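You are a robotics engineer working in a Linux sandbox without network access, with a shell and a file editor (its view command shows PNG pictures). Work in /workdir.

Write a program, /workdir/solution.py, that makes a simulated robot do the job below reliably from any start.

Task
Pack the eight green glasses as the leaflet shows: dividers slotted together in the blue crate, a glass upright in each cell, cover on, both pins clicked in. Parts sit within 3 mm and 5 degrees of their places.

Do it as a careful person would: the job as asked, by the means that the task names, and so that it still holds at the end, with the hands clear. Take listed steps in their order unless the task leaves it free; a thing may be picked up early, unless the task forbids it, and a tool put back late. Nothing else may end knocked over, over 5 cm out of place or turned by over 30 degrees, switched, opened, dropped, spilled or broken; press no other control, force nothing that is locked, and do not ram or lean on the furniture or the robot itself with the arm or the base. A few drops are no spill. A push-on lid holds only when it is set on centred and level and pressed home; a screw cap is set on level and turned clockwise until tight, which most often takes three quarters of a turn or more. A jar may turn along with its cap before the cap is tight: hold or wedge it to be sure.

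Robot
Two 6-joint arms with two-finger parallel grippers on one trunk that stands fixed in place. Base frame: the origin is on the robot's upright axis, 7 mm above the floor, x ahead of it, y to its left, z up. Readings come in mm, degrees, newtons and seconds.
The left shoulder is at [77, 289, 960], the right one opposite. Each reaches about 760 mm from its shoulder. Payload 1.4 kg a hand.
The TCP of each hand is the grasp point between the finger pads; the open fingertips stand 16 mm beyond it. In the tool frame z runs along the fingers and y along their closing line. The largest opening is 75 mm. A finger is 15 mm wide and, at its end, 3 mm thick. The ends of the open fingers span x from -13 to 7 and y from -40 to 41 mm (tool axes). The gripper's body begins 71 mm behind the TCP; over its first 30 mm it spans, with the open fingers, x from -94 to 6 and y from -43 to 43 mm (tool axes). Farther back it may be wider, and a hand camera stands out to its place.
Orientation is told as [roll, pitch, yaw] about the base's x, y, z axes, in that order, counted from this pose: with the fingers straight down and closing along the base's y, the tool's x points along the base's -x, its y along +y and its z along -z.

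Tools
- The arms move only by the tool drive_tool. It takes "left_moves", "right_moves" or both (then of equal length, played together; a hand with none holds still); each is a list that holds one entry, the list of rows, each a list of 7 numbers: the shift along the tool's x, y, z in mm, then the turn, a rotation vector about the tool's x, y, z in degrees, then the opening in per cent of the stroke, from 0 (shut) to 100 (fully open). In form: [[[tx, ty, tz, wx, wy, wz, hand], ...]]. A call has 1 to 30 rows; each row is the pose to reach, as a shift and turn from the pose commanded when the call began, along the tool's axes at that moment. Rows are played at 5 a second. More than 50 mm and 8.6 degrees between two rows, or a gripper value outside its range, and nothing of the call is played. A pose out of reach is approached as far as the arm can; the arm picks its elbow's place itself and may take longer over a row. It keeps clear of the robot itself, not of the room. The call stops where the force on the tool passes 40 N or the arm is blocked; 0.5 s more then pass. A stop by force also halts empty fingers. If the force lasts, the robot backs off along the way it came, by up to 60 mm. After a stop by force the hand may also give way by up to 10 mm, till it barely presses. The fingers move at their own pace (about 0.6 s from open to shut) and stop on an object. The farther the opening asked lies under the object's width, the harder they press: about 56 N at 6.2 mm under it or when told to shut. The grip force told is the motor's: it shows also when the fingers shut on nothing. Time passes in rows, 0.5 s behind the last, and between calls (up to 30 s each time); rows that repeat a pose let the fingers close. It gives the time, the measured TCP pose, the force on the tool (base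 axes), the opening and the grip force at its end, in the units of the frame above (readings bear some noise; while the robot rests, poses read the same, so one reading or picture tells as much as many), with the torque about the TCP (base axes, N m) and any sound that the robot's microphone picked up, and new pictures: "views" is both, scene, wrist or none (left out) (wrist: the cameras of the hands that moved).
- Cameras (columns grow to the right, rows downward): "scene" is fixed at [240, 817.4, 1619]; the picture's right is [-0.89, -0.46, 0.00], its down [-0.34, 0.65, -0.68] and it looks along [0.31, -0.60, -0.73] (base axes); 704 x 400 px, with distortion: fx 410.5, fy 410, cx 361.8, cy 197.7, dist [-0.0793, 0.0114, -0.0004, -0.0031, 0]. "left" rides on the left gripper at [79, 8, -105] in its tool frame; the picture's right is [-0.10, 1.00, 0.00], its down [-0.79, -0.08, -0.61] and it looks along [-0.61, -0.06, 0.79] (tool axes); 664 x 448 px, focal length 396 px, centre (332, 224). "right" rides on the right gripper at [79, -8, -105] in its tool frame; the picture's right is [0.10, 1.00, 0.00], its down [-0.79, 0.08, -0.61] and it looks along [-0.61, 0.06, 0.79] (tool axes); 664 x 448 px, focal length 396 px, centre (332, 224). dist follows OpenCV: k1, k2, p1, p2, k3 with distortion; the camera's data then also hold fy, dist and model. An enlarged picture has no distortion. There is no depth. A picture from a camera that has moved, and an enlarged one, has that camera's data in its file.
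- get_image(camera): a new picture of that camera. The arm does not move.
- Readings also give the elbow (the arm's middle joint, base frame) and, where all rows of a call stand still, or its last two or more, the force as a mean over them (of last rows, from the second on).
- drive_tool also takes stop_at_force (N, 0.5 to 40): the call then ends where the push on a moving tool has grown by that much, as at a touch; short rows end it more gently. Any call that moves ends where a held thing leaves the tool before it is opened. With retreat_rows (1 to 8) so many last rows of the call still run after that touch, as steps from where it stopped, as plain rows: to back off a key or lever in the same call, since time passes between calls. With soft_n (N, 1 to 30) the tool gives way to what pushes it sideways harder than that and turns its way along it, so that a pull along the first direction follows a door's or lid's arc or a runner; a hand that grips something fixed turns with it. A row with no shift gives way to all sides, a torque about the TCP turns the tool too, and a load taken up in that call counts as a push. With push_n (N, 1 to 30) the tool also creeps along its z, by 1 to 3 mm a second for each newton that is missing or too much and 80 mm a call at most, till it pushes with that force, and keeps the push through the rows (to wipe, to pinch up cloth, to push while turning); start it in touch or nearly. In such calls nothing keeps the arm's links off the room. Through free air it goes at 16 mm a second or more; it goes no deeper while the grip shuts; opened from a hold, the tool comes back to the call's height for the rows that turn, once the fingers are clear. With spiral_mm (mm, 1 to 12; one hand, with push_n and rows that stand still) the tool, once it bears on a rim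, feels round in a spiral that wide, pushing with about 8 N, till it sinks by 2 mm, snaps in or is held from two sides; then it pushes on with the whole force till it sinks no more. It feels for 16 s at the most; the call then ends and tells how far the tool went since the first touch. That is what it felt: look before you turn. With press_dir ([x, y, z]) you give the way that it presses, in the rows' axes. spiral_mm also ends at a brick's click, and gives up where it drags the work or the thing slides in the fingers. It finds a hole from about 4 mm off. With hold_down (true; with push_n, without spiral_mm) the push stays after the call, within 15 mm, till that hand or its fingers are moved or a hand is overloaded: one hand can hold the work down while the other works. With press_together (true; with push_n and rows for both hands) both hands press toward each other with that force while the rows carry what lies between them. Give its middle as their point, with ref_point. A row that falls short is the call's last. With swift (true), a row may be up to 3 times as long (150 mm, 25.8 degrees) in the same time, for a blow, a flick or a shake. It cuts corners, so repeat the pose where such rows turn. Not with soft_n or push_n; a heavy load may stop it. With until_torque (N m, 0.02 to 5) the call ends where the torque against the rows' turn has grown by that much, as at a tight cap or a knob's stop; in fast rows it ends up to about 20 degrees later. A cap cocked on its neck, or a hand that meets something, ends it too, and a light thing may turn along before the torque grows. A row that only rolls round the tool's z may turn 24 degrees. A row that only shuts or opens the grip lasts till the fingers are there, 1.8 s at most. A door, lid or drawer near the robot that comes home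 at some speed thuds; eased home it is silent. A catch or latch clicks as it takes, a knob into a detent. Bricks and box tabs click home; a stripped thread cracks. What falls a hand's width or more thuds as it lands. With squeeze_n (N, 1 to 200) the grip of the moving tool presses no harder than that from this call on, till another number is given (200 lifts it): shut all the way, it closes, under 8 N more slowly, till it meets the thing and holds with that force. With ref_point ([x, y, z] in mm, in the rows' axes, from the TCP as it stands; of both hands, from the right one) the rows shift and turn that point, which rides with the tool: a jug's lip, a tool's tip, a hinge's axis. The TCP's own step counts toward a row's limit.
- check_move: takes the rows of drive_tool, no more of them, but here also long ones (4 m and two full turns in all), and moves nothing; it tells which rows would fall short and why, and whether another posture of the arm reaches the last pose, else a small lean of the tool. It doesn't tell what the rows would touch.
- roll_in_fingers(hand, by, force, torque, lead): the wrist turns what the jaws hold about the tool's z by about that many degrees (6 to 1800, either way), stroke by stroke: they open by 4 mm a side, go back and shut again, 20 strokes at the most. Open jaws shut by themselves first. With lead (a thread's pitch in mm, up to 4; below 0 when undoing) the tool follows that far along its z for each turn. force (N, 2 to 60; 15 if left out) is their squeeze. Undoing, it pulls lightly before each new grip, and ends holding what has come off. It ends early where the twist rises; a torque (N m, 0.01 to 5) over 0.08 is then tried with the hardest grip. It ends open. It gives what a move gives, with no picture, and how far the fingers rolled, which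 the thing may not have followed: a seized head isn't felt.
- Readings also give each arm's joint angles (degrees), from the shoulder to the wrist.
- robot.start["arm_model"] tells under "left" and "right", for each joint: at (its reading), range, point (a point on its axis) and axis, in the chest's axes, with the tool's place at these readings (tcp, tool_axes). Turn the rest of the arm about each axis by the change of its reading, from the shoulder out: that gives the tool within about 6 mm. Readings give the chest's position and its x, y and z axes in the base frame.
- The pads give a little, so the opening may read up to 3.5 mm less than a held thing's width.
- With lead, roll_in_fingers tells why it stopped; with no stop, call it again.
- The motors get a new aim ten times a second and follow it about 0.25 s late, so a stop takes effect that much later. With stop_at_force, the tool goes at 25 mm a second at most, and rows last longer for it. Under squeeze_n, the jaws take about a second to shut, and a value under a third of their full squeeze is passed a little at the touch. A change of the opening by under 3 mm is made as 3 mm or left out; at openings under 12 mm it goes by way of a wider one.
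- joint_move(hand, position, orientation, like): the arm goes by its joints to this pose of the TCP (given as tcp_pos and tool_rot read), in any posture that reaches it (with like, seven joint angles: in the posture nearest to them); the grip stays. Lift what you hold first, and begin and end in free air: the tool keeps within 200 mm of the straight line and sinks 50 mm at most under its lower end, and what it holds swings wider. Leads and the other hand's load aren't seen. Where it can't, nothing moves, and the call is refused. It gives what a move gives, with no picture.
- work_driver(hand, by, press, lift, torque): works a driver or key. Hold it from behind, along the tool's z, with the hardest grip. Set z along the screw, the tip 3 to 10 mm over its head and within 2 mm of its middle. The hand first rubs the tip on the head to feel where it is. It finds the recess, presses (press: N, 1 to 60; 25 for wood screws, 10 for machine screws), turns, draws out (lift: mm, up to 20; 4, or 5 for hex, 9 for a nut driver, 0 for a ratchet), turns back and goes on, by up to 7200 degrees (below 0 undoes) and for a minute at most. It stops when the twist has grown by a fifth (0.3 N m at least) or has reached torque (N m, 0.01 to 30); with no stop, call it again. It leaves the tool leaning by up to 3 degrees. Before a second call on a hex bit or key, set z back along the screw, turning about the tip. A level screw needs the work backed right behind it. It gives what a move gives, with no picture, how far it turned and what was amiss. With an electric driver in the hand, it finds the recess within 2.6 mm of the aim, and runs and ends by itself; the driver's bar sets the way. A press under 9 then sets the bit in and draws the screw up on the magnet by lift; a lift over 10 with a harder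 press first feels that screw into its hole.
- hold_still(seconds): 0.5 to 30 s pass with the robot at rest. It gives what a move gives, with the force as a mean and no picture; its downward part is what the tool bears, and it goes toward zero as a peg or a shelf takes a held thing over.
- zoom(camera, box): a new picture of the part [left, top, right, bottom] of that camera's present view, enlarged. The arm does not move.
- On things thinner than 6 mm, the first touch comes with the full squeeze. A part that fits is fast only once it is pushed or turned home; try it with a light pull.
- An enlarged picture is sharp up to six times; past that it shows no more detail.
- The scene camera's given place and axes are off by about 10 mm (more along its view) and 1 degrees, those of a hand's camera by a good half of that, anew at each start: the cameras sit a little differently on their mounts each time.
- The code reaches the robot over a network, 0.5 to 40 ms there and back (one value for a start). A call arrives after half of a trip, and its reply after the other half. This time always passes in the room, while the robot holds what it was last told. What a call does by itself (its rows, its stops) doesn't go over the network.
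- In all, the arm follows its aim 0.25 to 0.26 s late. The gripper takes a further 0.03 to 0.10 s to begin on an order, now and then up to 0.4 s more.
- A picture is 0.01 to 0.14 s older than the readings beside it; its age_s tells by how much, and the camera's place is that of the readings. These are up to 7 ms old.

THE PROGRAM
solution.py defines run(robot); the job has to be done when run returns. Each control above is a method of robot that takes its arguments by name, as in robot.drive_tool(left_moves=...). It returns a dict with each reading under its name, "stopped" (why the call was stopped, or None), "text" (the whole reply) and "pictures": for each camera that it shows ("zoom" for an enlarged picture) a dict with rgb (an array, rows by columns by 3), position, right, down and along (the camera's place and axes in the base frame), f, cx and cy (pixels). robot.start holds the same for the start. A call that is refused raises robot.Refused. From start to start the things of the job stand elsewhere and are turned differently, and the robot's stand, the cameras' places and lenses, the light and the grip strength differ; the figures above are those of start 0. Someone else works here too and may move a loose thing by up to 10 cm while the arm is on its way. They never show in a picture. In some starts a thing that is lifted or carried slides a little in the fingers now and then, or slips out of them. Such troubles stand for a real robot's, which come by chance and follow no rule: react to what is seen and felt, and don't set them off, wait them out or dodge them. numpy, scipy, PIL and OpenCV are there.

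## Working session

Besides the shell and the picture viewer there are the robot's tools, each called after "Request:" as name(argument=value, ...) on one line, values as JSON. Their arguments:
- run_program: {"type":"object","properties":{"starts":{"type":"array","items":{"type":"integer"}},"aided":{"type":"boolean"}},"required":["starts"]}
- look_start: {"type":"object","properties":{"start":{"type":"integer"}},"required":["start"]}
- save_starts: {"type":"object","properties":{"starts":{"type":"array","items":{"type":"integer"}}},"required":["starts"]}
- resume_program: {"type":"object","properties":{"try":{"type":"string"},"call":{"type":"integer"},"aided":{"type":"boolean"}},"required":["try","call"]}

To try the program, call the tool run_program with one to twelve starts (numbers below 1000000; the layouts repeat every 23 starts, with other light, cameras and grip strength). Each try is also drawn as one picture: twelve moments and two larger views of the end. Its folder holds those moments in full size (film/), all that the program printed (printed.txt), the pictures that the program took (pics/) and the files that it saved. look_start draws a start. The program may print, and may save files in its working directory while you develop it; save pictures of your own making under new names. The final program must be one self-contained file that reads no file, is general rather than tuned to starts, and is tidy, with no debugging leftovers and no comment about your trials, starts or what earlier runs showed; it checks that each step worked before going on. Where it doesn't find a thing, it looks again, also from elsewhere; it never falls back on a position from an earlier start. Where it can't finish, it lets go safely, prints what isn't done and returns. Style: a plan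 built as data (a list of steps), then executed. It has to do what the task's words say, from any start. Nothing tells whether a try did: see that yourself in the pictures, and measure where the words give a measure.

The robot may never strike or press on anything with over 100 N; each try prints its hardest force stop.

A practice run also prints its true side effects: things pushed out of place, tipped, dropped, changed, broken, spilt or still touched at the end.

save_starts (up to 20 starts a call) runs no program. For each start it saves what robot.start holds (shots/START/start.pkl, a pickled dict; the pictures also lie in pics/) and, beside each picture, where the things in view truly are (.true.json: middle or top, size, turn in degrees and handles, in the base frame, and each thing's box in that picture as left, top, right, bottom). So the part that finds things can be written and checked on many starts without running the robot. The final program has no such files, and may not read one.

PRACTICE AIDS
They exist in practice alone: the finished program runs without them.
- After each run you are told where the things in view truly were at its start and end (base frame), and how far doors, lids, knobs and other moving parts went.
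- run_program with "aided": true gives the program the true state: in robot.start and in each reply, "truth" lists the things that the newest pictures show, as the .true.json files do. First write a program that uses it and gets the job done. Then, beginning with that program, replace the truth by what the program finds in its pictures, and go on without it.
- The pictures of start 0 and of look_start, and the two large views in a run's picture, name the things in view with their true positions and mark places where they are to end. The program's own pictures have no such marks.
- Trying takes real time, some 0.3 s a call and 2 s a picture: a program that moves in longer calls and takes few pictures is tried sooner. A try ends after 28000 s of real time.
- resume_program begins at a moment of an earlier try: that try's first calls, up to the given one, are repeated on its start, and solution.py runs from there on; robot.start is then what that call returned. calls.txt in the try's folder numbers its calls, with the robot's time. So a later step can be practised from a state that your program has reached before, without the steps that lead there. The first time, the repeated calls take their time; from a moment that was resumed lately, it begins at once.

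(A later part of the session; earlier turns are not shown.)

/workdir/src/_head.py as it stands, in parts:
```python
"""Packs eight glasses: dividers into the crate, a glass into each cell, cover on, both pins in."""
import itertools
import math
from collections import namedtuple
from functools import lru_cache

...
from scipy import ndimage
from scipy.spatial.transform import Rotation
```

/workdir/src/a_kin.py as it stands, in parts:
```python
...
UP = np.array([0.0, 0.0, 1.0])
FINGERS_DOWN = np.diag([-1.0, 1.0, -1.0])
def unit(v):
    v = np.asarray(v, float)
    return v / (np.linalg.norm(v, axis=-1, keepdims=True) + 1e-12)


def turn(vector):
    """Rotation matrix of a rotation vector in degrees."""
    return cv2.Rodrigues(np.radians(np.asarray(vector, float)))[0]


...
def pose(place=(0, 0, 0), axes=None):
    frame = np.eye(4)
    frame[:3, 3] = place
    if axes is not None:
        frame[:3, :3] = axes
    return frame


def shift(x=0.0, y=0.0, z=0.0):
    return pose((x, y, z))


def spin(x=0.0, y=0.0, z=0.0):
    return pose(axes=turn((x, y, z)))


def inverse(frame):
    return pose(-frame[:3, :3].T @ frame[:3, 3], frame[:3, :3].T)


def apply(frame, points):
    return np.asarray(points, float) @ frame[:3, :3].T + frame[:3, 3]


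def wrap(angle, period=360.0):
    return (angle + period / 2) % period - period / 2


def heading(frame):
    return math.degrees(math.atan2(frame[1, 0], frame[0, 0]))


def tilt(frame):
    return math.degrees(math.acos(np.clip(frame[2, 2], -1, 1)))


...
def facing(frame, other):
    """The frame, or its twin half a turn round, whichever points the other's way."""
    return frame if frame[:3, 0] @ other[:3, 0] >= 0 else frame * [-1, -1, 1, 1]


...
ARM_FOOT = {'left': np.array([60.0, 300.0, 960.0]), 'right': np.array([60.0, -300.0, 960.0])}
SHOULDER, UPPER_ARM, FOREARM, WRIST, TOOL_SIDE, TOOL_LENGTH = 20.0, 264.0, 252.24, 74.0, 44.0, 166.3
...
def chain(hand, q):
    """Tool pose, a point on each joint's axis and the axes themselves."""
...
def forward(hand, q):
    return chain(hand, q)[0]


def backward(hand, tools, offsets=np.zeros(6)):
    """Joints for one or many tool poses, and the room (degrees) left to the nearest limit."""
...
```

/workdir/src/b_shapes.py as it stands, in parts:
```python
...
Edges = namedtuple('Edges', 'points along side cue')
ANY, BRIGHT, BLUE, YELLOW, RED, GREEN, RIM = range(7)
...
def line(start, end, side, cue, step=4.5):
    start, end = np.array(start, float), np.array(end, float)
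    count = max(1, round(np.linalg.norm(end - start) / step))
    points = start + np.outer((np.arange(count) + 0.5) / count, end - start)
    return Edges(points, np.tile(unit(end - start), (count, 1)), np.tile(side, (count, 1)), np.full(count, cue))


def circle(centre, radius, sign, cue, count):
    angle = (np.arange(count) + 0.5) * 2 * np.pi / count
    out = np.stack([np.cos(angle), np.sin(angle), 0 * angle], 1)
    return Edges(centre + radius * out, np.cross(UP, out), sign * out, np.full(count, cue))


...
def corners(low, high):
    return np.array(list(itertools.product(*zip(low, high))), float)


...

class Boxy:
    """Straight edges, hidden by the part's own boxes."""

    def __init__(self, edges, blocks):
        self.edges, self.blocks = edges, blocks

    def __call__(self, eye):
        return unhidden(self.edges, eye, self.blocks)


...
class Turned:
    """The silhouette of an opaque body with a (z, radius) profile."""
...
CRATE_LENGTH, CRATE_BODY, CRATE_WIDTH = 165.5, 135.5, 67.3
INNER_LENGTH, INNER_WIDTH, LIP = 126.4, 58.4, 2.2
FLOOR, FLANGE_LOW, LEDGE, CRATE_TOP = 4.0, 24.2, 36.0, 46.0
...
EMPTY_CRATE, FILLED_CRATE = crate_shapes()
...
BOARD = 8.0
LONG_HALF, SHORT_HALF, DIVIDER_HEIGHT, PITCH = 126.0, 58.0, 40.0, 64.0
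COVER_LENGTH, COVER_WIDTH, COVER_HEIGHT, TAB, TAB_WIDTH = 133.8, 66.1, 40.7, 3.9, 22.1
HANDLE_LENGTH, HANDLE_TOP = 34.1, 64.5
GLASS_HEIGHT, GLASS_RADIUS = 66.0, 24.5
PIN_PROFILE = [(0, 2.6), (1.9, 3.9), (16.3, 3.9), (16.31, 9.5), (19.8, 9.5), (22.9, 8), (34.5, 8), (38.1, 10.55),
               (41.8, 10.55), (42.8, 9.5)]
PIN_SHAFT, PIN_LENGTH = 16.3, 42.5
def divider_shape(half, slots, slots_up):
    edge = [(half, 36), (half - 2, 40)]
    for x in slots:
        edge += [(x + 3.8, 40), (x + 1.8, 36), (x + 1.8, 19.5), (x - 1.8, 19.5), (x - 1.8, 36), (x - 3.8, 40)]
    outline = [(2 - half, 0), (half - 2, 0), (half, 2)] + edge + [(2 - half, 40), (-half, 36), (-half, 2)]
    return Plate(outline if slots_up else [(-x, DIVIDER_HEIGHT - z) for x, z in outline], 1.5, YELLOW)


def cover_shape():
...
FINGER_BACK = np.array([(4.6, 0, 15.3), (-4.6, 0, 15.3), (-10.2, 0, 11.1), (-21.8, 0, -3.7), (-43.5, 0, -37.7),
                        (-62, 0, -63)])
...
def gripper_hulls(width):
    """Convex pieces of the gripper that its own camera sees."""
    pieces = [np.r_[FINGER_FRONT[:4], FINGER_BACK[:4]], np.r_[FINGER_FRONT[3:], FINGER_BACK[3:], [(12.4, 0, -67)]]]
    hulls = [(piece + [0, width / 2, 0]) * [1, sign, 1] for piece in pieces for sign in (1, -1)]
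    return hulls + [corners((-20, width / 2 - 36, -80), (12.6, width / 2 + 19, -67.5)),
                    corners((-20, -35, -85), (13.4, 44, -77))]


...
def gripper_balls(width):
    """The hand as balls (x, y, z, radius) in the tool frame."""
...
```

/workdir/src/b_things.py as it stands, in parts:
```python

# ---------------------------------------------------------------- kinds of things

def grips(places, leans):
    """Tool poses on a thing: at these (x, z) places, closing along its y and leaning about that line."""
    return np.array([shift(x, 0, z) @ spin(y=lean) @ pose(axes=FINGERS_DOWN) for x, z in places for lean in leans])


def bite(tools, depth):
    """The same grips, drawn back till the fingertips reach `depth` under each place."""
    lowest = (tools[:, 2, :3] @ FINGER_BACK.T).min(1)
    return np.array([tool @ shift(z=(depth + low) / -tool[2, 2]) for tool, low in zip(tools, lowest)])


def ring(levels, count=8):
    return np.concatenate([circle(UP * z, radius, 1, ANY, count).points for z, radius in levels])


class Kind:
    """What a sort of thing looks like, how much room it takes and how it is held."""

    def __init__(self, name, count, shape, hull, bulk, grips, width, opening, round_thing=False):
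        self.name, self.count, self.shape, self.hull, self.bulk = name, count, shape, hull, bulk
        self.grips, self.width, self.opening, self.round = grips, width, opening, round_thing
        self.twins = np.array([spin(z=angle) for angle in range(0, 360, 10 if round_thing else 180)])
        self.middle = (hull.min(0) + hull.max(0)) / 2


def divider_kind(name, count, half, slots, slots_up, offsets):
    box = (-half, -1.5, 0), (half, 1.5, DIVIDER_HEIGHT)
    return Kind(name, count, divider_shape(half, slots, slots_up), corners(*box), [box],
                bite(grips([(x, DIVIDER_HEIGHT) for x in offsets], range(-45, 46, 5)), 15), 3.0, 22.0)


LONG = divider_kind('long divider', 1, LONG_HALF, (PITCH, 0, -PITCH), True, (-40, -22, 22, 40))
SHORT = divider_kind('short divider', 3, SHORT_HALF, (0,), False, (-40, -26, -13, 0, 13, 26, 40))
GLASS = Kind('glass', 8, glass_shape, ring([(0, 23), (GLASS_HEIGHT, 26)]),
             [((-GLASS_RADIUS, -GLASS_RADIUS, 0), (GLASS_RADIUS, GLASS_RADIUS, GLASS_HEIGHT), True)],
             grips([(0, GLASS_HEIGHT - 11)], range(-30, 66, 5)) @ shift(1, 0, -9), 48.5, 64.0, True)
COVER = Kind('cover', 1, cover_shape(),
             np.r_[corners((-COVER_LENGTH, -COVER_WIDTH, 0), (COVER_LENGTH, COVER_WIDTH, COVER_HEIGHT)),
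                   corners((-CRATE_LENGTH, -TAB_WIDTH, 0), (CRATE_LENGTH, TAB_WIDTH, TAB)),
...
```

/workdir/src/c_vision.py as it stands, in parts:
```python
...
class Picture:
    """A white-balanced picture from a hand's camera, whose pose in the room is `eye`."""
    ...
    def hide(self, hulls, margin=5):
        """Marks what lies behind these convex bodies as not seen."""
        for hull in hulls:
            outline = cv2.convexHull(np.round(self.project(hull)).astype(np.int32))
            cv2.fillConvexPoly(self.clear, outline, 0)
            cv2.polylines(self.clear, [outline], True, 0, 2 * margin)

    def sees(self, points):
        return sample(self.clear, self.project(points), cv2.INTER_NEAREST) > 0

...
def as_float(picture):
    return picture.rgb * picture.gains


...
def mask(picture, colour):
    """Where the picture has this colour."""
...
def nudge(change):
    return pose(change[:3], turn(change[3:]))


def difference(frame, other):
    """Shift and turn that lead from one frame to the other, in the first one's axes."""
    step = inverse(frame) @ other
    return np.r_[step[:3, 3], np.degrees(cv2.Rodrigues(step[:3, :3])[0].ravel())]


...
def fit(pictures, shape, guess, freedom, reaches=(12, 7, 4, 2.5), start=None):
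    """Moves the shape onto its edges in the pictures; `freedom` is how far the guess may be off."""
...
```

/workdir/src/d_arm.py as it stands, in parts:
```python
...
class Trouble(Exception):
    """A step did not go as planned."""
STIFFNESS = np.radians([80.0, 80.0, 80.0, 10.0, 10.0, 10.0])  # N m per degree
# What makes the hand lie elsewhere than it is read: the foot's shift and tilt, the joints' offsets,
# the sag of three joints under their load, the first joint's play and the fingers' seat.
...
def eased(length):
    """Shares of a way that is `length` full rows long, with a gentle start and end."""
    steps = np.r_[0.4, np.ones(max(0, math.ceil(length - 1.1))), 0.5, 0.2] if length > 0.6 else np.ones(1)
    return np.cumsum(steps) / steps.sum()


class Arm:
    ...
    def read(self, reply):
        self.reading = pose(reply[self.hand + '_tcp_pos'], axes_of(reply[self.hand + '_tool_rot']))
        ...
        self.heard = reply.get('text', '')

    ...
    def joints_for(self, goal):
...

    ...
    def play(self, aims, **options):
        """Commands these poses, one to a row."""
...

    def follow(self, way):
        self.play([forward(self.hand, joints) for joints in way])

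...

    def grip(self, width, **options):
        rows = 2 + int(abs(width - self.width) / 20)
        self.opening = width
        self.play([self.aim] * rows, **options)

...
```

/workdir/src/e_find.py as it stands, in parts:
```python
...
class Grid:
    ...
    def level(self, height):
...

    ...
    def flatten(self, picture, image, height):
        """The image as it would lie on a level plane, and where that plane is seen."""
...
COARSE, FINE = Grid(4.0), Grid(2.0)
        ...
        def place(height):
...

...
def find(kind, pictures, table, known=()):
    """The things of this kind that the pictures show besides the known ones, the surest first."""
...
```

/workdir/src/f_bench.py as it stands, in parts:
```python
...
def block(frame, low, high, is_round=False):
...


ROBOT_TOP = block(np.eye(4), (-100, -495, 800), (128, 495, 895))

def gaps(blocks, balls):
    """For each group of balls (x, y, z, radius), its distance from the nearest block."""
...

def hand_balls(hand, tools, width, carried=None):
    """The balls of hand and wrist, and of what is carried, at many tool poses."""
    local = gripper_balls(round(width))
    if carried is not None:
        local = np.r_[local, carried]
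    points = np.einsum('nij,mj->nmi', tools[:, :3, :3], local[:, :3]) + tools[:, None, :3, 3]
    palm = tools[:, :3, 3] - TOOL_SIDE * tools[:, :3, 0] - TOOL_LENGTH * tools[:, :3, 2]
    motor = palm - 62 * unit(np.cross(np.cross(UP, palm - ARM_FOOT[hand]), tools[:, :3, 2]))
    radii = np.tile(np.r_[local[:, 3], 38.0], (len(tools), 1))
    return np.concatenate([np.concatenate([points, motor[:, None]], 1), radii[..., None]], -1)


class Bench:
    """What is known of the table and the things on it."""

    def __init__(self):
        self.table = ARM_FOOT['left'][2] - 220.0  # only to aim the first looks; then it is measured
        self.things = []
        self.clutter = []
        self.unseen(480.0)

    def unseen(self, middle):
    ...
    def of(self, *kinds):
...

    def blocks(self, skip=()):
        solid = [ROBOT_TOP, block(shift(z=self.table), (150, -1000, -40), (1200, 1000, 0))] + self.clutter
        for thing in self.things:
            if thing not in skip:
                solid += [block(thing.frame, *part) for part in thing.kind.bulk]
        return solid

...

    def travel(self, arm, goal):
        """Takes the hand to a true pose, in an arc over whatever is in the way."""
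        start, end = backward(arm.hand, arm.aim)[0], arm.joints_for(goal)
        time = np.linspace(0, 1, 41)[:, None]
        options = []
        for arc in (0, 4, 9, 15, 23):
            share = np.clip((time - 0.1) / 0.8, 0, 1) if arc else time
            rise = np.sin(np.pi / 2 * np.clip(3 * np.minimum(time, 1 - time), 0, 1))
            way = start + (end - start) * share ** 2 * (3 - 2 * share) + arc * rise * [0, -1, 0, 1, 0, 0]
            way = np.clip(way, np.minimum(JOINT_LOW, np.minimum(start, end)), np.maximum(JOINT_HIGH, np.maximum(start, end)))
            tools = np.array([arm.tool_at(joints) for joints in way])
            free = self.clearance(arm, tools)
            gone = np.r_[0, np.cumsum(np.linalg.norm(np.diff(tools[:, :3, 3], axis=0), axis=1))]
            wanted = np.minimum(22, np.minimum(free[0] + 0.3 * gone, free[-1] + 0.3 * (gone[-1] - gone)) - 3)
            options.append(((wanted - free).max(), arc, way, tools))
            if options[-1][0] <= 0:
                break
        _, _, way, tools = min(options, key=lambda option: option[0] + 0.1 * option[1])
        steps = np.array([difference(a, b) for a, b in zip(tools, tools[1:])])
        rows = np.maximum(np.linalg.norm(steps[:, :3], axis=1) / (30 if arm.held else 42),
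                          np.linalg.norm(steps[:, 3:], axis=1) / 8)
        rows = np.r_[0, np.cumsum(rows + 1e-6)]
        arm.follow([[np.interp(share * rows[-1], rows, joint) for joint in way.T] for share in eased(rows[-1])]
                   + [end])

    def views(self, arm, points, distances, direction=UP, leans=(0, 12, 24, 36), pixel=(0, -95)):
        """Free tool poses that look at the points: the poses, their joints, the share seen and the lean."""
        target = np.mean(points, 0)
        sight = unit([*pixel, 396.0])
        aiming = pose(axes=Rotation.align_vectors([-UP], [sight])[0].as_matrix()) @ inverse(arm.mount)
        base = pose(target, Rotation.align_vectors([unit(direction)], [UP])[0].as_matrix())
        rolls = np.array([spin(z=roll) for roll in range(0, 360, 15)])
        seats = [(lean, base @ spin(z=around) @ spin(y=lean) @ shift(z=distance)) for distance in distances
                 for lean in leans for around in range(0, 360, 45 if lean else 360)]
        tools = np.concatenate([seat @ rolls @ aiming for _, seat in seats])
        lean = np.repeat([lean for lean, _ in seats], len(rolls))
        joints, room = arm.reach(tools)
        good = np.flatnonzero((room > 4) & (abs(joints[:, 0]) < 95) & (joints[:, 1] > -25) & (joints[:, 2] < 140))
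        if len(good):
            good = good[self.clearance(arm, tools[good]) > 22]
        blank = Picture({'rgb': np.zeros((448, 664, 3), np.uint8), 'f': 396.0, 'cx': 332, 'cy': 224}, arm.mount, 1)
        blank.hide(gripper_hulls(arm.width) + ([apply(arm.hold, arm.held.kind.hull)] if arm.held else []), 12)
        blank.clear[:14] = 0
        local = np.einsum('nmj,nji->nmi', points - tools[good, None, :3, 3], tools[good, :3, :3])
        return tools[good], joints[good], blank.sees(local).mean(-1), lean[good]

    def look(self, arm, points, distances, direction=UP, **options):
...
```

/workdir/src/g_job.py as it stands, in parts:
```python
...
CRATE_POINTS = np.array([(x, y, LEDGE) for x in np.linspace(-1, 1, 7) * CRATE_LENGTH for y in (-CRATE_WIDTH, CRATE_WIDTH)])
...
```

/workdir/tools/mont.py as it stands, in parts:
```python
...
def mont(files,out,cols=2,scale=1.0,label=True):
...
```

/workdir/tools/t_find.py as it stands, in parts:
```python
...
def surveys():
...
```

```bash
cd /workdir && python - <<'E'
import re
def sub(f,a,b):
    s=open(f).read(); assert s.count(a)==1,(f,a,s.count(a)); open(f,'w').write(s.replace(a,b))
open('tools/ed.py','w').write('''def sub(f,a,b):
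    f='/workdir/src/'+f if '/' not in f else f
    s=open(f).read(); assert s.count(a)==1,(f,a,s.count(a)); open(f,'w').write(s.replace(a,b))
def between(f,a,z,b):
    f='/workdir/src/'+f if '/' not in f else f
    s=open(f).read(); assert s.count(a)==1,(f,a,s.count(a)); i=s.index(a); j=s.index(z,i+1) if z else len(s); open(f,'w').write(s[:i]+b+s[j:])
''')
import sys; sys.path.insert(0,'tools')
from ed import *
open('src/b_things.py','w').write('''
# ---------------------------------------------------------------- kinds of things

def grips(places, leans):
    """Tool poses on a thing: at these (x, z) places, closing along its y and leaning camera-down about that line."""
    return np.array([shift(x, 0, z) @ spin(y=-lean) @ pose(axes=FINGERS_DOWN) for x, z in places for lean in leans])


def bite(tools, depth):
    """The same grips, drawn back till the fingertips reach `depth` under each place."""
    lowest = (tools[:, 2, :3] @ FINGER_BACK.T).min(1)
    return np.array([tool @ shift(z=(depth + low) / -tool[2, 2]) for tool, low in zip(tools, lowest)])


def ring(levels, count=8):
    return np.concatenate([circle(UP * z, radius, 1, ANY, count).points for z, radius in levels])


def lattice(low, high, step=34.0):
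    return np.array(list(itertools.product(*(np.linspace(a, b, 1 + math.ceil((b - a) / step))
                                             for a, b in zip(low, high)))))


def box(length, width, low, high):
    return (-length, -width, low), (length, width, high)


@dataclass(eq=False)
class Kind:
    """What a sort of thing looks like, how much room it takes and how it is handled."""
    name: str
    count: int
    shape: object
    bulk: list
    grips: np.ndarray
    width: float  # between the fingers
    weight: float
    entry: float  # how far over its seat it meets the seat's rim
    lift: float  # how far it goes straight up and down
    round: bool = False

    def __post_init__(self):
        self.hull = np.concatenate([ring([(low[2], high[0]), (high[2], high[0])], 12) if self.round
                                    else lattice(low, high) for low, high in self.bulk])
        self.middle = (self.hull.min(0) + self.hull.max(0)) / 2
        self.twins = np.array([spin(z=angle) for angle in range(0, 360, 10 if self.round else 180)])
        self.holds = self.twins[:, None] @ self.grips


def divider(name, count, half, slots, slots_up, offsets):
    return Kind(name, count, divider_shape(half, slots, slots_up), [box(half, 1.5, 0, DIVIDER_HEIGHT)],
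                bite(grips([(x, DIVIDER_HEIGHT - 8) for x in offsets], range(-30, 41, 5)), 8),
                width=3, weight=half / 400, entry=CRATE_TOP - FLOOR, lift=62)


LONG = divider('long divider', 1, LONG_HALF, (PITCH, 0, -PITCH), True, (-40, -22, 22, 40))
SHORT = divider('short divider', 3, SHORT_HALF, (0,), False, (-38, -28, -18, 18, 28, 38))
GLASS = Kind('glass', 8, glass_shape, [box(GLASS_RADIUS, GLASS_RADIUS, 0, GLASS_HEIGHT)],
             grips([(0, GLASS_HEIGHT - 8)], range(-30, 66, 5)) @ shift(1.5, 0, -3.5),
             width=48.5, weight=0.8, entry=CRATE_TOP - FLOOR, lift=85, round=True)
COVER = Kind('cover', 1, cover_shape(),
             [box(COVER_LENGTH, COVER_WIDTH, 0, COVER_HEIGHT), box(CRATE_LENGTH, TAB_WIDTH, 0, TAB),
              box(HANDLE_LENGTH, 7, COVER_HEIGHT, HANDLE_TOP)],
             bite(grips([(x, HANDLE_TOP - 10) for x in (-12, 0, 12)], range(-30, 46, 5)), 9),
             width=14, weight=1.2, entry=CRATE_TOP - LEDGE, lift=55)
PIN = Kind('pin', 2, Turned(PIN_PROFILE, RED), [box(10.5, 10.5, PIN_SHAFT, PIN_LENGTH), box(4, 4, 0, PIN_SHAFT)],
           grips([(0, 29)], (-55, -15, 0, 15, 30, 40, 45, 50, 55, 60, 75, 90, 105, 125, -75, -90, -105, -125))
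           @ shift(1, 0, -8),
           width=19, weight=0.1, entry=PIN_SHAFT, lift=62, round=True)
CRATE = Kind('crate', 1, EMPTY_CRATE, [box(CRATE_BODY, CRATE_WIDTH, 0, FLOOR), *EMPTY_CRATE.blocks],
             shift(y=(INNER_WIDTH + CRATE_WIDTH) / 2) @ bite(grips([(-30, 28), (30, 28)], range(-30, 41, 10)), 12),
             width=9, weight=4.4, entry=0, lift=25)


class Thing:
    def __init__(self, kind, frame):
        if kind.round:
            frame = frame @ spin(z=math.degrees(math.atan2(frame[2, 1], frame[2, 0])))  # its y is level
        self.kind, self.frame, self.shape = kind, frame, kind.shape
        self.seat = None  # its pose in the crate's frame, once it is there

    @property
    def middle(self):
        return apply(self.frame, self.kind.middle)

    @property
    def hull(self):
        return apply(self.frame, self.kind.hull)

    def contains(self, point):
        size = np.maximum(self.kind.hull.max(0) - self.kind.middle, 14) * 1.1
        return (abs(apply(inverse(self.frame), point) - self.kind.middle) < size).all()
''')
sub('_head.py','from functools','from dataclasses import dataclass\nfrom functools')
sub('_head.py','import itertools','import copy\nimport itertools')
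sub('b_shapes.py','''class Boxy:''','''def placed(shape, frame):
    """The shape as it lies at this frame."""
    def edges_seen(eye):
        edges = shape(apply(inverse(frame), eye))
        return Edges(apply(frame, edges.points), edges.along @ frame[:3, :3].T, edges.side @ frame[:3, :3].T, edges.cue)
    return edges_seen


class Boxy:''')
sub('c_vision.py','''    def sees(self, points):''','''    def without(self, hulls):
        other = copy.copy(self)
        other.clear = self.clear.copy()
        other.hide(hulls)
        return other

    def scale(self, point):
        """Pixels to a millimetre at this point."""
        return self.focal / max(np.linalg.norm(point - self.eye[:3, 3]), 60)

    def sees(self, points):''')
open('src/c_vision.py','a').write('''

def refit(picture, shape, guess, slack, freedom, start=None):
    """Fits a shape whose edges may be `slack` mm from the guess."""
    reach = max(slack * picture.scale(guess[:3, 3]), 4)
    return fit([picture], shape, guess, freedom, np.geomspace(reach, 2.5, 2 + int(2 * math.log(reach / 2.5))), start)
''')
sub('d_arm.py','''# What makes''','''FRICTION = np.array([0.2, 0.33, 0.22, 0.16, 0.18, 0.18])  # degrees by which each joint trails its command
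# What makes''')
between('d_arm.py','    def follow(self','    def grip(self','''    def give(self, joints, force, point=(0, 0, 0)):
        """How far the commands must lead the joints for this point of the tool to exert that force."""
        tool, at, axes = chain(self.hand, joints)
        return np.cross(axes, apply(tool, point) - at) @ force / 1000 / STIFFNESS

    def follow(self, way, **options):
        if self.held:
            middle = apply(self.hold, self.held.kind.middle)
            way = [joints + self.give(joints, UP * self.held.kind.weight, middle) for joints in way]
        self.play([forward(self.hand, joints) for joints in way], **options)

    def slide(self, goal, pace=12.0):
        """Goes straight to a true pose, `pace` mm a row, leading each joint by its friction."""
        start = self.tool
        step = difference(start, goal)
        length = max(np.linalg.norm(step[:3]) / pace, np.linalg.norm(step[3:]) / 5)
        way = np.array([self.joints_for(start @ nudge(step * share)) for share in (0, *eased(length))])
        self.follow(way[1:] + np.clip((way[1:] - way[0]) / 0.1, -1, 1) * FRICTION)

    def settle(self, goal, within=0.8, pace=12.0):
        """Goes to a true pose in free air until the hand, and what it holds, is that near to it sideways."""
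        points = apply(self.hold, self.held.kind.hull) if self.held else [(0, 0, 10)]
        extra = np.zeros(3)
        for attempt in range(7):
            misses = apply(goal, points) - apply(self.tool, points)
            if np.hypot(*misses.T[:2]).max() < within + 0.08 * attempt and abs(misses[:, 2].mean()) < 1.5 * within:
                break
            extra += 0.4 * np.clip(misses.mean(0), -3, 3) * (attempt > 0)
            self.slide(pose(extra) @ goal, pace)

    def press(self, force):
        """Presses straight down with about this force."""
        lead = self.give(self.joints, -UP * force, (0, 0, 10))
        start, end = backward(self.hand, self.aim)[0], self.joints + lead + np.clip(lead, -FRICTION, FRICTION)
        self.follow([start + (end - start) * share for share in (*eased(abs(end - start).max() / 1.2), 1)])

''')
sub('f_bench.py',"solid += [block(thing.frame, *part) for part in thing.kind.bulk]","solid += blocks_of(thing.kind, thing.frame)")
sub('f_bench.py','''ROBOT_TOP =''','''def blocks_of(kind, frame):
    return [block(frame, low, high, kind.round) for low, high in kind.bulk]


ROBOT_TOP =''')
between('f_bench.py','def hand_balls','class Bench','''def balls_at(frames, balls):
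    """The balls as they lie at each of many frames."""
    points = balls[:, :3] @ frames[:, :3, :3].transpose(0, 2, 1) + frames[:, None, :3, 3]
    return np.concatenate([points, np.broadcast_to(balls[:, 3:], points.shape[:2] + (1,))], -1)


def as_balls(points, radius=0.0):
    return np.c_[points, np.full(len(points), radius)]


def wrist_balls(hand, tools):
    palm = tools[:, :3, 3] - TOOL_SIDE * tools[:, :3, 0] - TOOL_LENGTH * tools[:, :3, 2]
    return as_balls(palm - 62 * unit(np.cross(np.cross(UP, palm - ARM_FOOT[hand]), tools[:, :3, 2])), 38)[:, None]


''')
between('f_bench.py','    def blocks(self','    def travel','''    def loose(self, kind):
        return [thing for thing in self.of(kind) if thing.seat is None]

    @property
    def crate(self):
        return self.of(CRATE)[0]

    @property
    def packed(self):
        return [thing for thing in self.things if thing.seat is not None]

    def set_crate(self, frame):
        self.crate.frame = facing(frame, self.crate.frame)
        for thing in self.packed:
            thing.frame = self.crate.frame @ thing.seat

    @property
    def fixed(self):
        return [ROBOT_TOP, block(shift(z=self.table), (100, -1000, -40), (1200, 1000, 0))] + self.clutter

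    def blocks(self, skip=()):
        return [part for thing in self.things if thing not in skip for part in blocks_of(thing.kind, thing.frame)]

    def clearance(self, arm, tools):
        """How far hand, wrist and load stay from everything else at each of these poses."""
        balls = gripper_balls(round(max(arm.width, arm.opening)))
        if arm.held:
            balls = np.r_[balls, as_balls(apply(arm.hold, arm.held.kind.hull))]
        return gaps(self.fixed + self.blocks([arm.held]),
                    np.concatenate([balls_at(tools, balls), wrist_balls(arm.hand, tools)], 1))

''')
open('src/f_bench.py','a').write('''
    def peek(self, arm, tool, points, heights=(0, 40)):
        """A picture of the points from near this pose, with the hand turned as it is there."""
        shifts = np.array([(x, y, z) for x in range(-160, 161, 32) for y in range(-160, 161, 32) for z in heights])
        tools = np.array([pose(offset) for offset in shifts]) @ tool
        merit = 400 * np.minimum(self.shares(arm, tools, points), 0.7) - np.linalg.norm(shifts, axis=1)
        merit -= 1000 * (arm.reach(tools)[1] < 0.5) + 20 * np.maximum(12 - self.clearance(arm, tools), 0)
        self.travel(arm, tools[merit.argmax()])
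        return arm.picture()

    def map_table(self, albums):
        """Finds from each hand's pictures where the table is bare, and what else stands on it."""
        beside = gaps([block(self.crate.frame, *box(CRATE_LENGTH, CRATE_WIDTH, -20, 20))],
                      as_balls(COARSE.level(self.table).reshape(-1, 3))[:, None]).reshape(COARSE.xy.shape[:2])
        bare, cloth = np.zeros((2,) + beside.shape)
        for pictures in albums:
            flats = []
            for picture in pictures:
                teal, seen = COARSE.flatten(picture, mask(picture, 'teal'), self.table + 30)
                cloth += teal - 0.5 * seen
                red, green, blue = cv2.split(cv2.log(cv2.GaussianBlur(as_float(picture), (0, 0), 1.5) + 10))
                layers = [COARSE.flatten(picture, image, self.table)
                          for image in (blue - red, blue - green, green, mask(picture, 'blue'))]
                flats.append((np.stack([flat for flat, _ in layers[:3]], -1), (layers[3][1] > 0.99) & (layers[3][0] < 0.01)))
            usual = np.median(np.concatenate([flat[seen & (beside > 4) & (beside < 40)] for flat, seen in flats]), 0)
            for flat, seen in flats:
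                bare += seen * ((abs(flat - usual) < [0.06, 0.04, 0.35]).all(-1) - 0.45)
        bare = ndimage.binary_closing(ndimage.binary_opening(bare > 0) | (beside < 4), iterations=2)
        labels, _ = ndimage.label(bare)
        self.bare = ndimage.distance_transform_edt(labels == labels.flat[beside.argmin()]) * COARSE.cell
        cloth = ndimage.binary_opening(ndimage.binary_closing(cloth > 0, iterations=3), iterations=4)
        self.clutter = [self.backdrop()]
        for row in range(0, len(cloth), 8):
            cells = COARSE.xy[row:row + 8]
            for _, columns in ndimage.find_objects(ndimage.label(cloth[row:row + 8])[0]):
                low, high = cells[0, columns.start], cells[-1, columns.stop - 1]
                self.clutter.append(block(shift(z=self.table), (*low - 2, 0), (*high + 2, 110)))

    def backdrop(self):
        """What stands behind the things is not known, so the hands keep out of there."""
        yaw = np.median([wrap(heading(thing.frame), 180) for thing in self.of(LONG, SHORT, COVER)] or [0])
        frame = shift(z=self.table) @ spin(z=yaw)
        depth = max(apply(inverse(frame), thing.hull)[:, 0].max() for thing in self.of(CRATE, COVER, LONG, GLASS))
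        return block(frame, (depth + 65, -1200, 0), (1400, 1200, 330))
''')
sub('f_bench.py','''        blank = Picture({'rgb': np.zeros((448, 664, 3), np.uint8), 'f': 396.0, 'cx': 332, 'cy': 224}, arm.mount, 1)
        blank.hide(gripper_hulls(arm.width) + ([apply(arm.hold, arm.held.kind.hull)] if arm.held else []), 12)
        blank.clear[:14] = 0
        local = np.einsum('nmj,nji->nmi', points - tools[good, None, :3, 3], tools[good, :3, :3])
        return tools[good], joints[good], blank.sees(local).mean(-1), lean[good]
''','''        return tools[good], joints[good], self.shares(arm, tools[good], points), lean[good]

    @staticmethod
    def shares(arm, tools, points):
        """How many of the points the hand's camera sees from each of these poses."""
        blank = Picture({'rgb': np.zeros((448, 664, 3), np.uint8), 'f': 396.0, 'cx': 332, 'cy': 224}, arm.mount, 1)
        load = [apply(arm.hold, arm.held.kind.hull)] if arm.held else []
        blank.hide(gripper_hulls(arm.width if arm.held else arm.opening) + load, 12)
        blank.clear[:14] = 0
        return blank.sees((points - tools[:, None, :3, 3]) @ tools[:, :3, :3]).mean(-1)
''')
sub('f_bench.py','''        self.clutter = []
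''','''        self.clutter = []
        self.bare = np.zeros(COARSE.xy.shape[:2])  # how far the table is bare around each cell
''')
open('src/g_choose.py','w').write('''
# ---------------------------------------------------------------- choosing hands and grips
# Each way to hold a thing somewhere has a cost, in an array by arm, twin and grip.

NEVER, STOPOVER = 100.0, 5.0
Move = namedtuple('Move', 'cost arm twin grip goal_twin')
HAND_BODY = gripper_balls(0)[gripper_balls(0)[:, 3] > 0]


def crowding(gap):
    return np.where(gap > 0.3, 6 * np.exp(-np.maximum(gap, 0) / 2.5), NEVER)


class Chooser:
    def __init__(self, bench, arms):
        self.bench, self.arms = bench, arms

    def strains(self, kind, frame):
        """The costs of reach, of lean and of coming near what stays where it is."""
        tools = frame @ kind.holds
        costs = np.full((len(self.arms),) + tools.shape[:2], NEVER)
        upright = np.argwhere((tools[..., 2, 2] < -0.35) & (abs(tools[..., 2, 1]) < (0.12 if tilt(frame) > 45 else 0.45)))
        tools = tools[tuple(upright.T)]
        for cost, arm in zip(costs, self.arms):
            joints, room = arm.reach(np.array([tools, shift(z=kind.lift) @ tools]))
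            room = np.minimum(room, 160 - joints[..., 2]).min(0)
            good = room > 1
            if good.any():
                cost[tuple(upright[good].T)] = (
                    5 / (room[good] + 2) + 4 * (1 + tools[good, 2, 2]) + 8 * tools[good, 2, 1] ** 2
                    + 0.3 * (joints[0, good, 5] / 120) ** 2 + 0.5 * (joints[0, good, 4] / 45) ** 2
                    + crowding(gaps(self.bench.fixed, balls_at(tools[good], HAND_BODY)) - 2))
        return costs + 0.2 * (kind.grips[:, 0, 3] / 30) ** 2

    @staticmethod
    def crowded(kind, frame, blocks, opening, asked=True):
        """The costs of the open hand coming near these blocks, by twin and grip."""
        asked = np.broadcast_to(asked, kind.holds.shape[:2])
        costs = np.zeros(asked.shape)
        if asked.any():
            costs[asked] = crowding(gaps(blocks, balls_at(frame @ kind.holds[asked], gripper_balls(round(opening)))))
        return costs

    def costs(self, kind, frame, blocks, spare):
        costs = self.strains(kind, frame)
        return costs + self.crowded(kind, frame, blocks, kind.width + spare, costs.min(0) < NEVER)

    def taking(self, thing, gone=()):
        """The costs of taking a thing from where it rests, when these others have gone."""
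        height = min(thing.hull[:, 2].min(), self.bench.table + BOARD)
        ground = block(shift(*thing.middle[:2], height - 2), *box(300, 300, -30, 0))
        return self.costs(thing.kind, thing.frame, self.bench.blocks([thing, *gone]) + [ground], TAKING_SPARE)

    def leaving(self, thing, goal):
        return self.costs(thing.kind, goal, self.bench.blocks([thing]), LEAVING_SPARE)

    def move(self, taking, leaving):
        both = taking.min(1) + leaving.min(1)
        arm, grip = np.unravel_index(both.argmin(), both.shape)
        return Move(both.min(), arm, taking[arm, :, grip].argmin(), grip, leaving[arm, :, grip].argmin())

    @staticmethod
    def pairing(kind, takings, leavings):
        """Which thing best goes to which seat: rows of cost, thing and seat."""
        takings, leavings = (np.array([costs.min(1).ravel() for costs in group]) for group in (takings, leavings))
        costs = (takings[:, None] + leavings).min(-1)
        indirect = takings.min(1)[:, None] + leavings.min(1) + (STOPOVER if kind.round else NEVER / 2)
        costs = np.minimum(costs, indirect)
        things, seats = linear_sum_assignment(costs ** 1.5)
        return list(zip(costs[things, seats], things, seats))

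    def stopovers(self, thing):
        """Frames at which a glass or pin can be set down on the bare table."""
        spots = COARSE.level(self.bench.table)[::6, ::6][self.bench.bare[::6, ::6] > 34]
        spots = spots[gaps(self.bench.blocks([thing]) + self.bench.clutter, as_balls(spots + UP * 30)[:, None]) > 50]
        spots = spots[::1 + len(spots) // 90]
        rests = [np.eye(4)] if thing.kind is GLASS else [
            shift(z=10.1) @ spin(z=way) @ spin(y=87) @ shift(z=-29) for way in range(0, 360, 30)]
        return [pose(spot) @ rest for spot in spots for rest in rests]

    def route(self, thing, goal):
        """The next move of a thing, and the frame it leads to: the goal or a stopover."""
        taking, leaving = self.taking(thing), self.leaving(thing, goal)
        direct = self.move(taking, leaving)
        routes = [(direct.cost, direct, goal)]
        if thing.kind.round and direct.cost > taking.min() + leaving.min() + STOPOVER:
            def via(costs):
                return self.move(taking, costs).cost + self.move(costs, leaving).cost + 2

            frames = sorted(self.stopovers(thing), key=lambda frame: via(self.strains(thing.kind, frame)))
            for frame in frames[:25]:
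                costs = self.costs(thing.kind, frame, self.bench.blocks([thing]), TAKING_SPARE)
                routes.append((via(costs), self.move(taking, costs), frame))
        cost, move, frame = min(routes, key=lambda route: route[0])
        if cost >= NEVER:
            raise Trouble(f'no hand can take the {thing.kind.name} to its place')
        return move, frame

    def crate_move(self, packing):
        """A move that brings the empty crate to where the packing is much easier, or None."""
        bench, crate = self.bench, self.bench.crate
        work, inside, gone = [], blocks_of(CRATE, np.eye(4)), [crate]
        for kind, seats in packing:
            gone += bench.of(kind)
            takings = [self.taking(thing, gone) for thing in bench.of(kind)]
            takings += [np.zeros((2,) + kind.holds.shape[:2])] * (kind.count - len(takings))
            work.append((kind, takings, [(seat, self.crowded(kind, seat, inside, kind.width + LEAVING_SPARE))
                                         for seat in seats]))
            inside += [part for seat in seats for part in blocks_of(kind, seat)]

        def effort(frame, limit):
            total = 0.0
            for kind, takings, seats in sorted(work, key=lambda part: part[0].holds.size * len(part[2])):
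                leavings = [self.strains(kind, frame @ seat) + crowded for seat, crowded in seats]
                total += sum(cost - takings[thing].min() for cost, thing, _ in self.pairing(kind, takings, leavings))
                if total > limit:
                    break
            return total

        least, best = effort(crate.frame, np.inf) - CRATE_MOVE, None
        if least < 10:
            return None
        spots = COARSE.level(bench.table)[::4, ::4][bench.bare[::4, ::4] > CRATE_WIDTH + 5]
        frames = np.array([pose(spot) for spot in spots if np.linalg.norm(spot - crate.frame[:3, 3]) < 260])
        frames = (frames.reshape(-1, 1, 4, 4) @ [spin(z=yaw) for yaw in range(0, 180, 6)]).reshape(-1, 4, 4)
        foot = balls_at(frames, as_balls(lattice(*box(CRATE_BODY, CRATE_WIDTH, 0, 0), 20)))
        margin = np.minimum(COARSE.at(bench.bare, foot).min(1) - 7,
                            gaps(bench.blocks([crate]) + bench.clutter, balls_at(frames, as_balls(CRATE_POINTS))) - 12)
        taking = self.taking(crate)
        for k in np.random.default_rng(0).permutation(np.flatnonzero(margin > 0))[:400]:
            if self.move(taking, self.strains(CRATE, frames[k])).cost < NEVER:
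                cost = np.linalg.norm(frames[k, :3, 3] - crate.frame[:3, 3]) / 60 + 12 / (margin[k] + 3)
                cost += effort(frames[k], least - cost)
                move = self.move(taking, self.leaving(crate, frames[k])) if cost < least else None
                if move and cost + move.cost < least:
                    least, best = cost + move.cost, (move, frames[k])
        return best
''')
sub('g_choose.py','NEVER, STOPOVER = 100.0, 5.0','NEVER, STOPOVER, CRATE_MOVE = 100.0, 5.0, 8.0\nTAKING_SPARE, LEAVING_SPARE = 14.0, 7.0  # how much wider than the thing the fingers open')
sub('_head.py','from scipy.spatial','from scipy.optimize import linear_sum_assignment\nfrom scipy.spatial')
import os; os.rename('src/g_job.py','src/h_scene.py')
E
cat > tools/t_map.py <<'E'
from t_find import *
ims=[]
for name,pics,TR in surveys():
    B=Bench(); c=[t for t in TR if 'blue glass' in t['name']][0]; B.table=c['foot_top_z'][0]
    B.things=[Thing(CRATE,pose((*c['centre'][:2],B.table),turn((0,0,c['yaw']))))]
    for k in (LONG,COVER): B.things+=find(k,pics,B.table)
    t=time.time(); n=len(pics)//2; B.map_table([pics[:n],pics[n:]]); print(name,len(B.clutter),time.time()-t)
    ims.append(mapview(B,pics))
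mont(ims,'view/a.png',3,1)
E
cat >> tools/lib.py <<'E'
def mapview(B,pics,extra=()):
    G=FINE; acc=np.zeros(G.xy.shape[:2]+(3,)); w=np.zeros(G.xy.shape[:2])
    for p in pics:
        for c in range(3): f,s=G.flatten(p,as_float(p)[...,c],B.table); acc[...,c]+=f
        w+=s
    im=np.ascontiguousarray(np.clip(acc/np.maximum(w,1e-3)[...,None],0,255).astype(np.uint8))
    cs,_=cv2.findContours(cv2.resize((B.bare>0).astype(np.uint8),im.shape[1::-1]),cv2.RETR_LIST,cv2.CHAIN_APPROX_NONE); cv2.drawContours(im,cs,-1,(0,255,0),1)
    for col,bl in (((255,0,255),B.clutter),((255,255,0),B.blocks()),((255,0,0),extra)):
        for f,h,r in bl:
            P=(apply(f,corners(-h,h))[:,:2]-G.corner)/G.cell; cv2.polylines(im,[cv2.convexHull(P[:,::-1].round().astype(np.int32))],True,col,1)
    return Image.fromarray(im[::-1,::-1][40:,100:-130])
E
cd /workdir && python tools/t_map.py
```

```text
013 13 0.22466230392456055
runs/009_start1 12 0.18321490287780762
runs/009_start11 16 0.18315720558166504
runs/009_start13 9 0.18222999572753906
runs/009_start14 11 0.18232107162475586
runs/009_start15 7 0.1780848503112793
runs/009_start4 10 0.18208694458007812
runs/009_start6 13 0.1814413070678711
runs/009_start7 14 0.17935919761657715
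```

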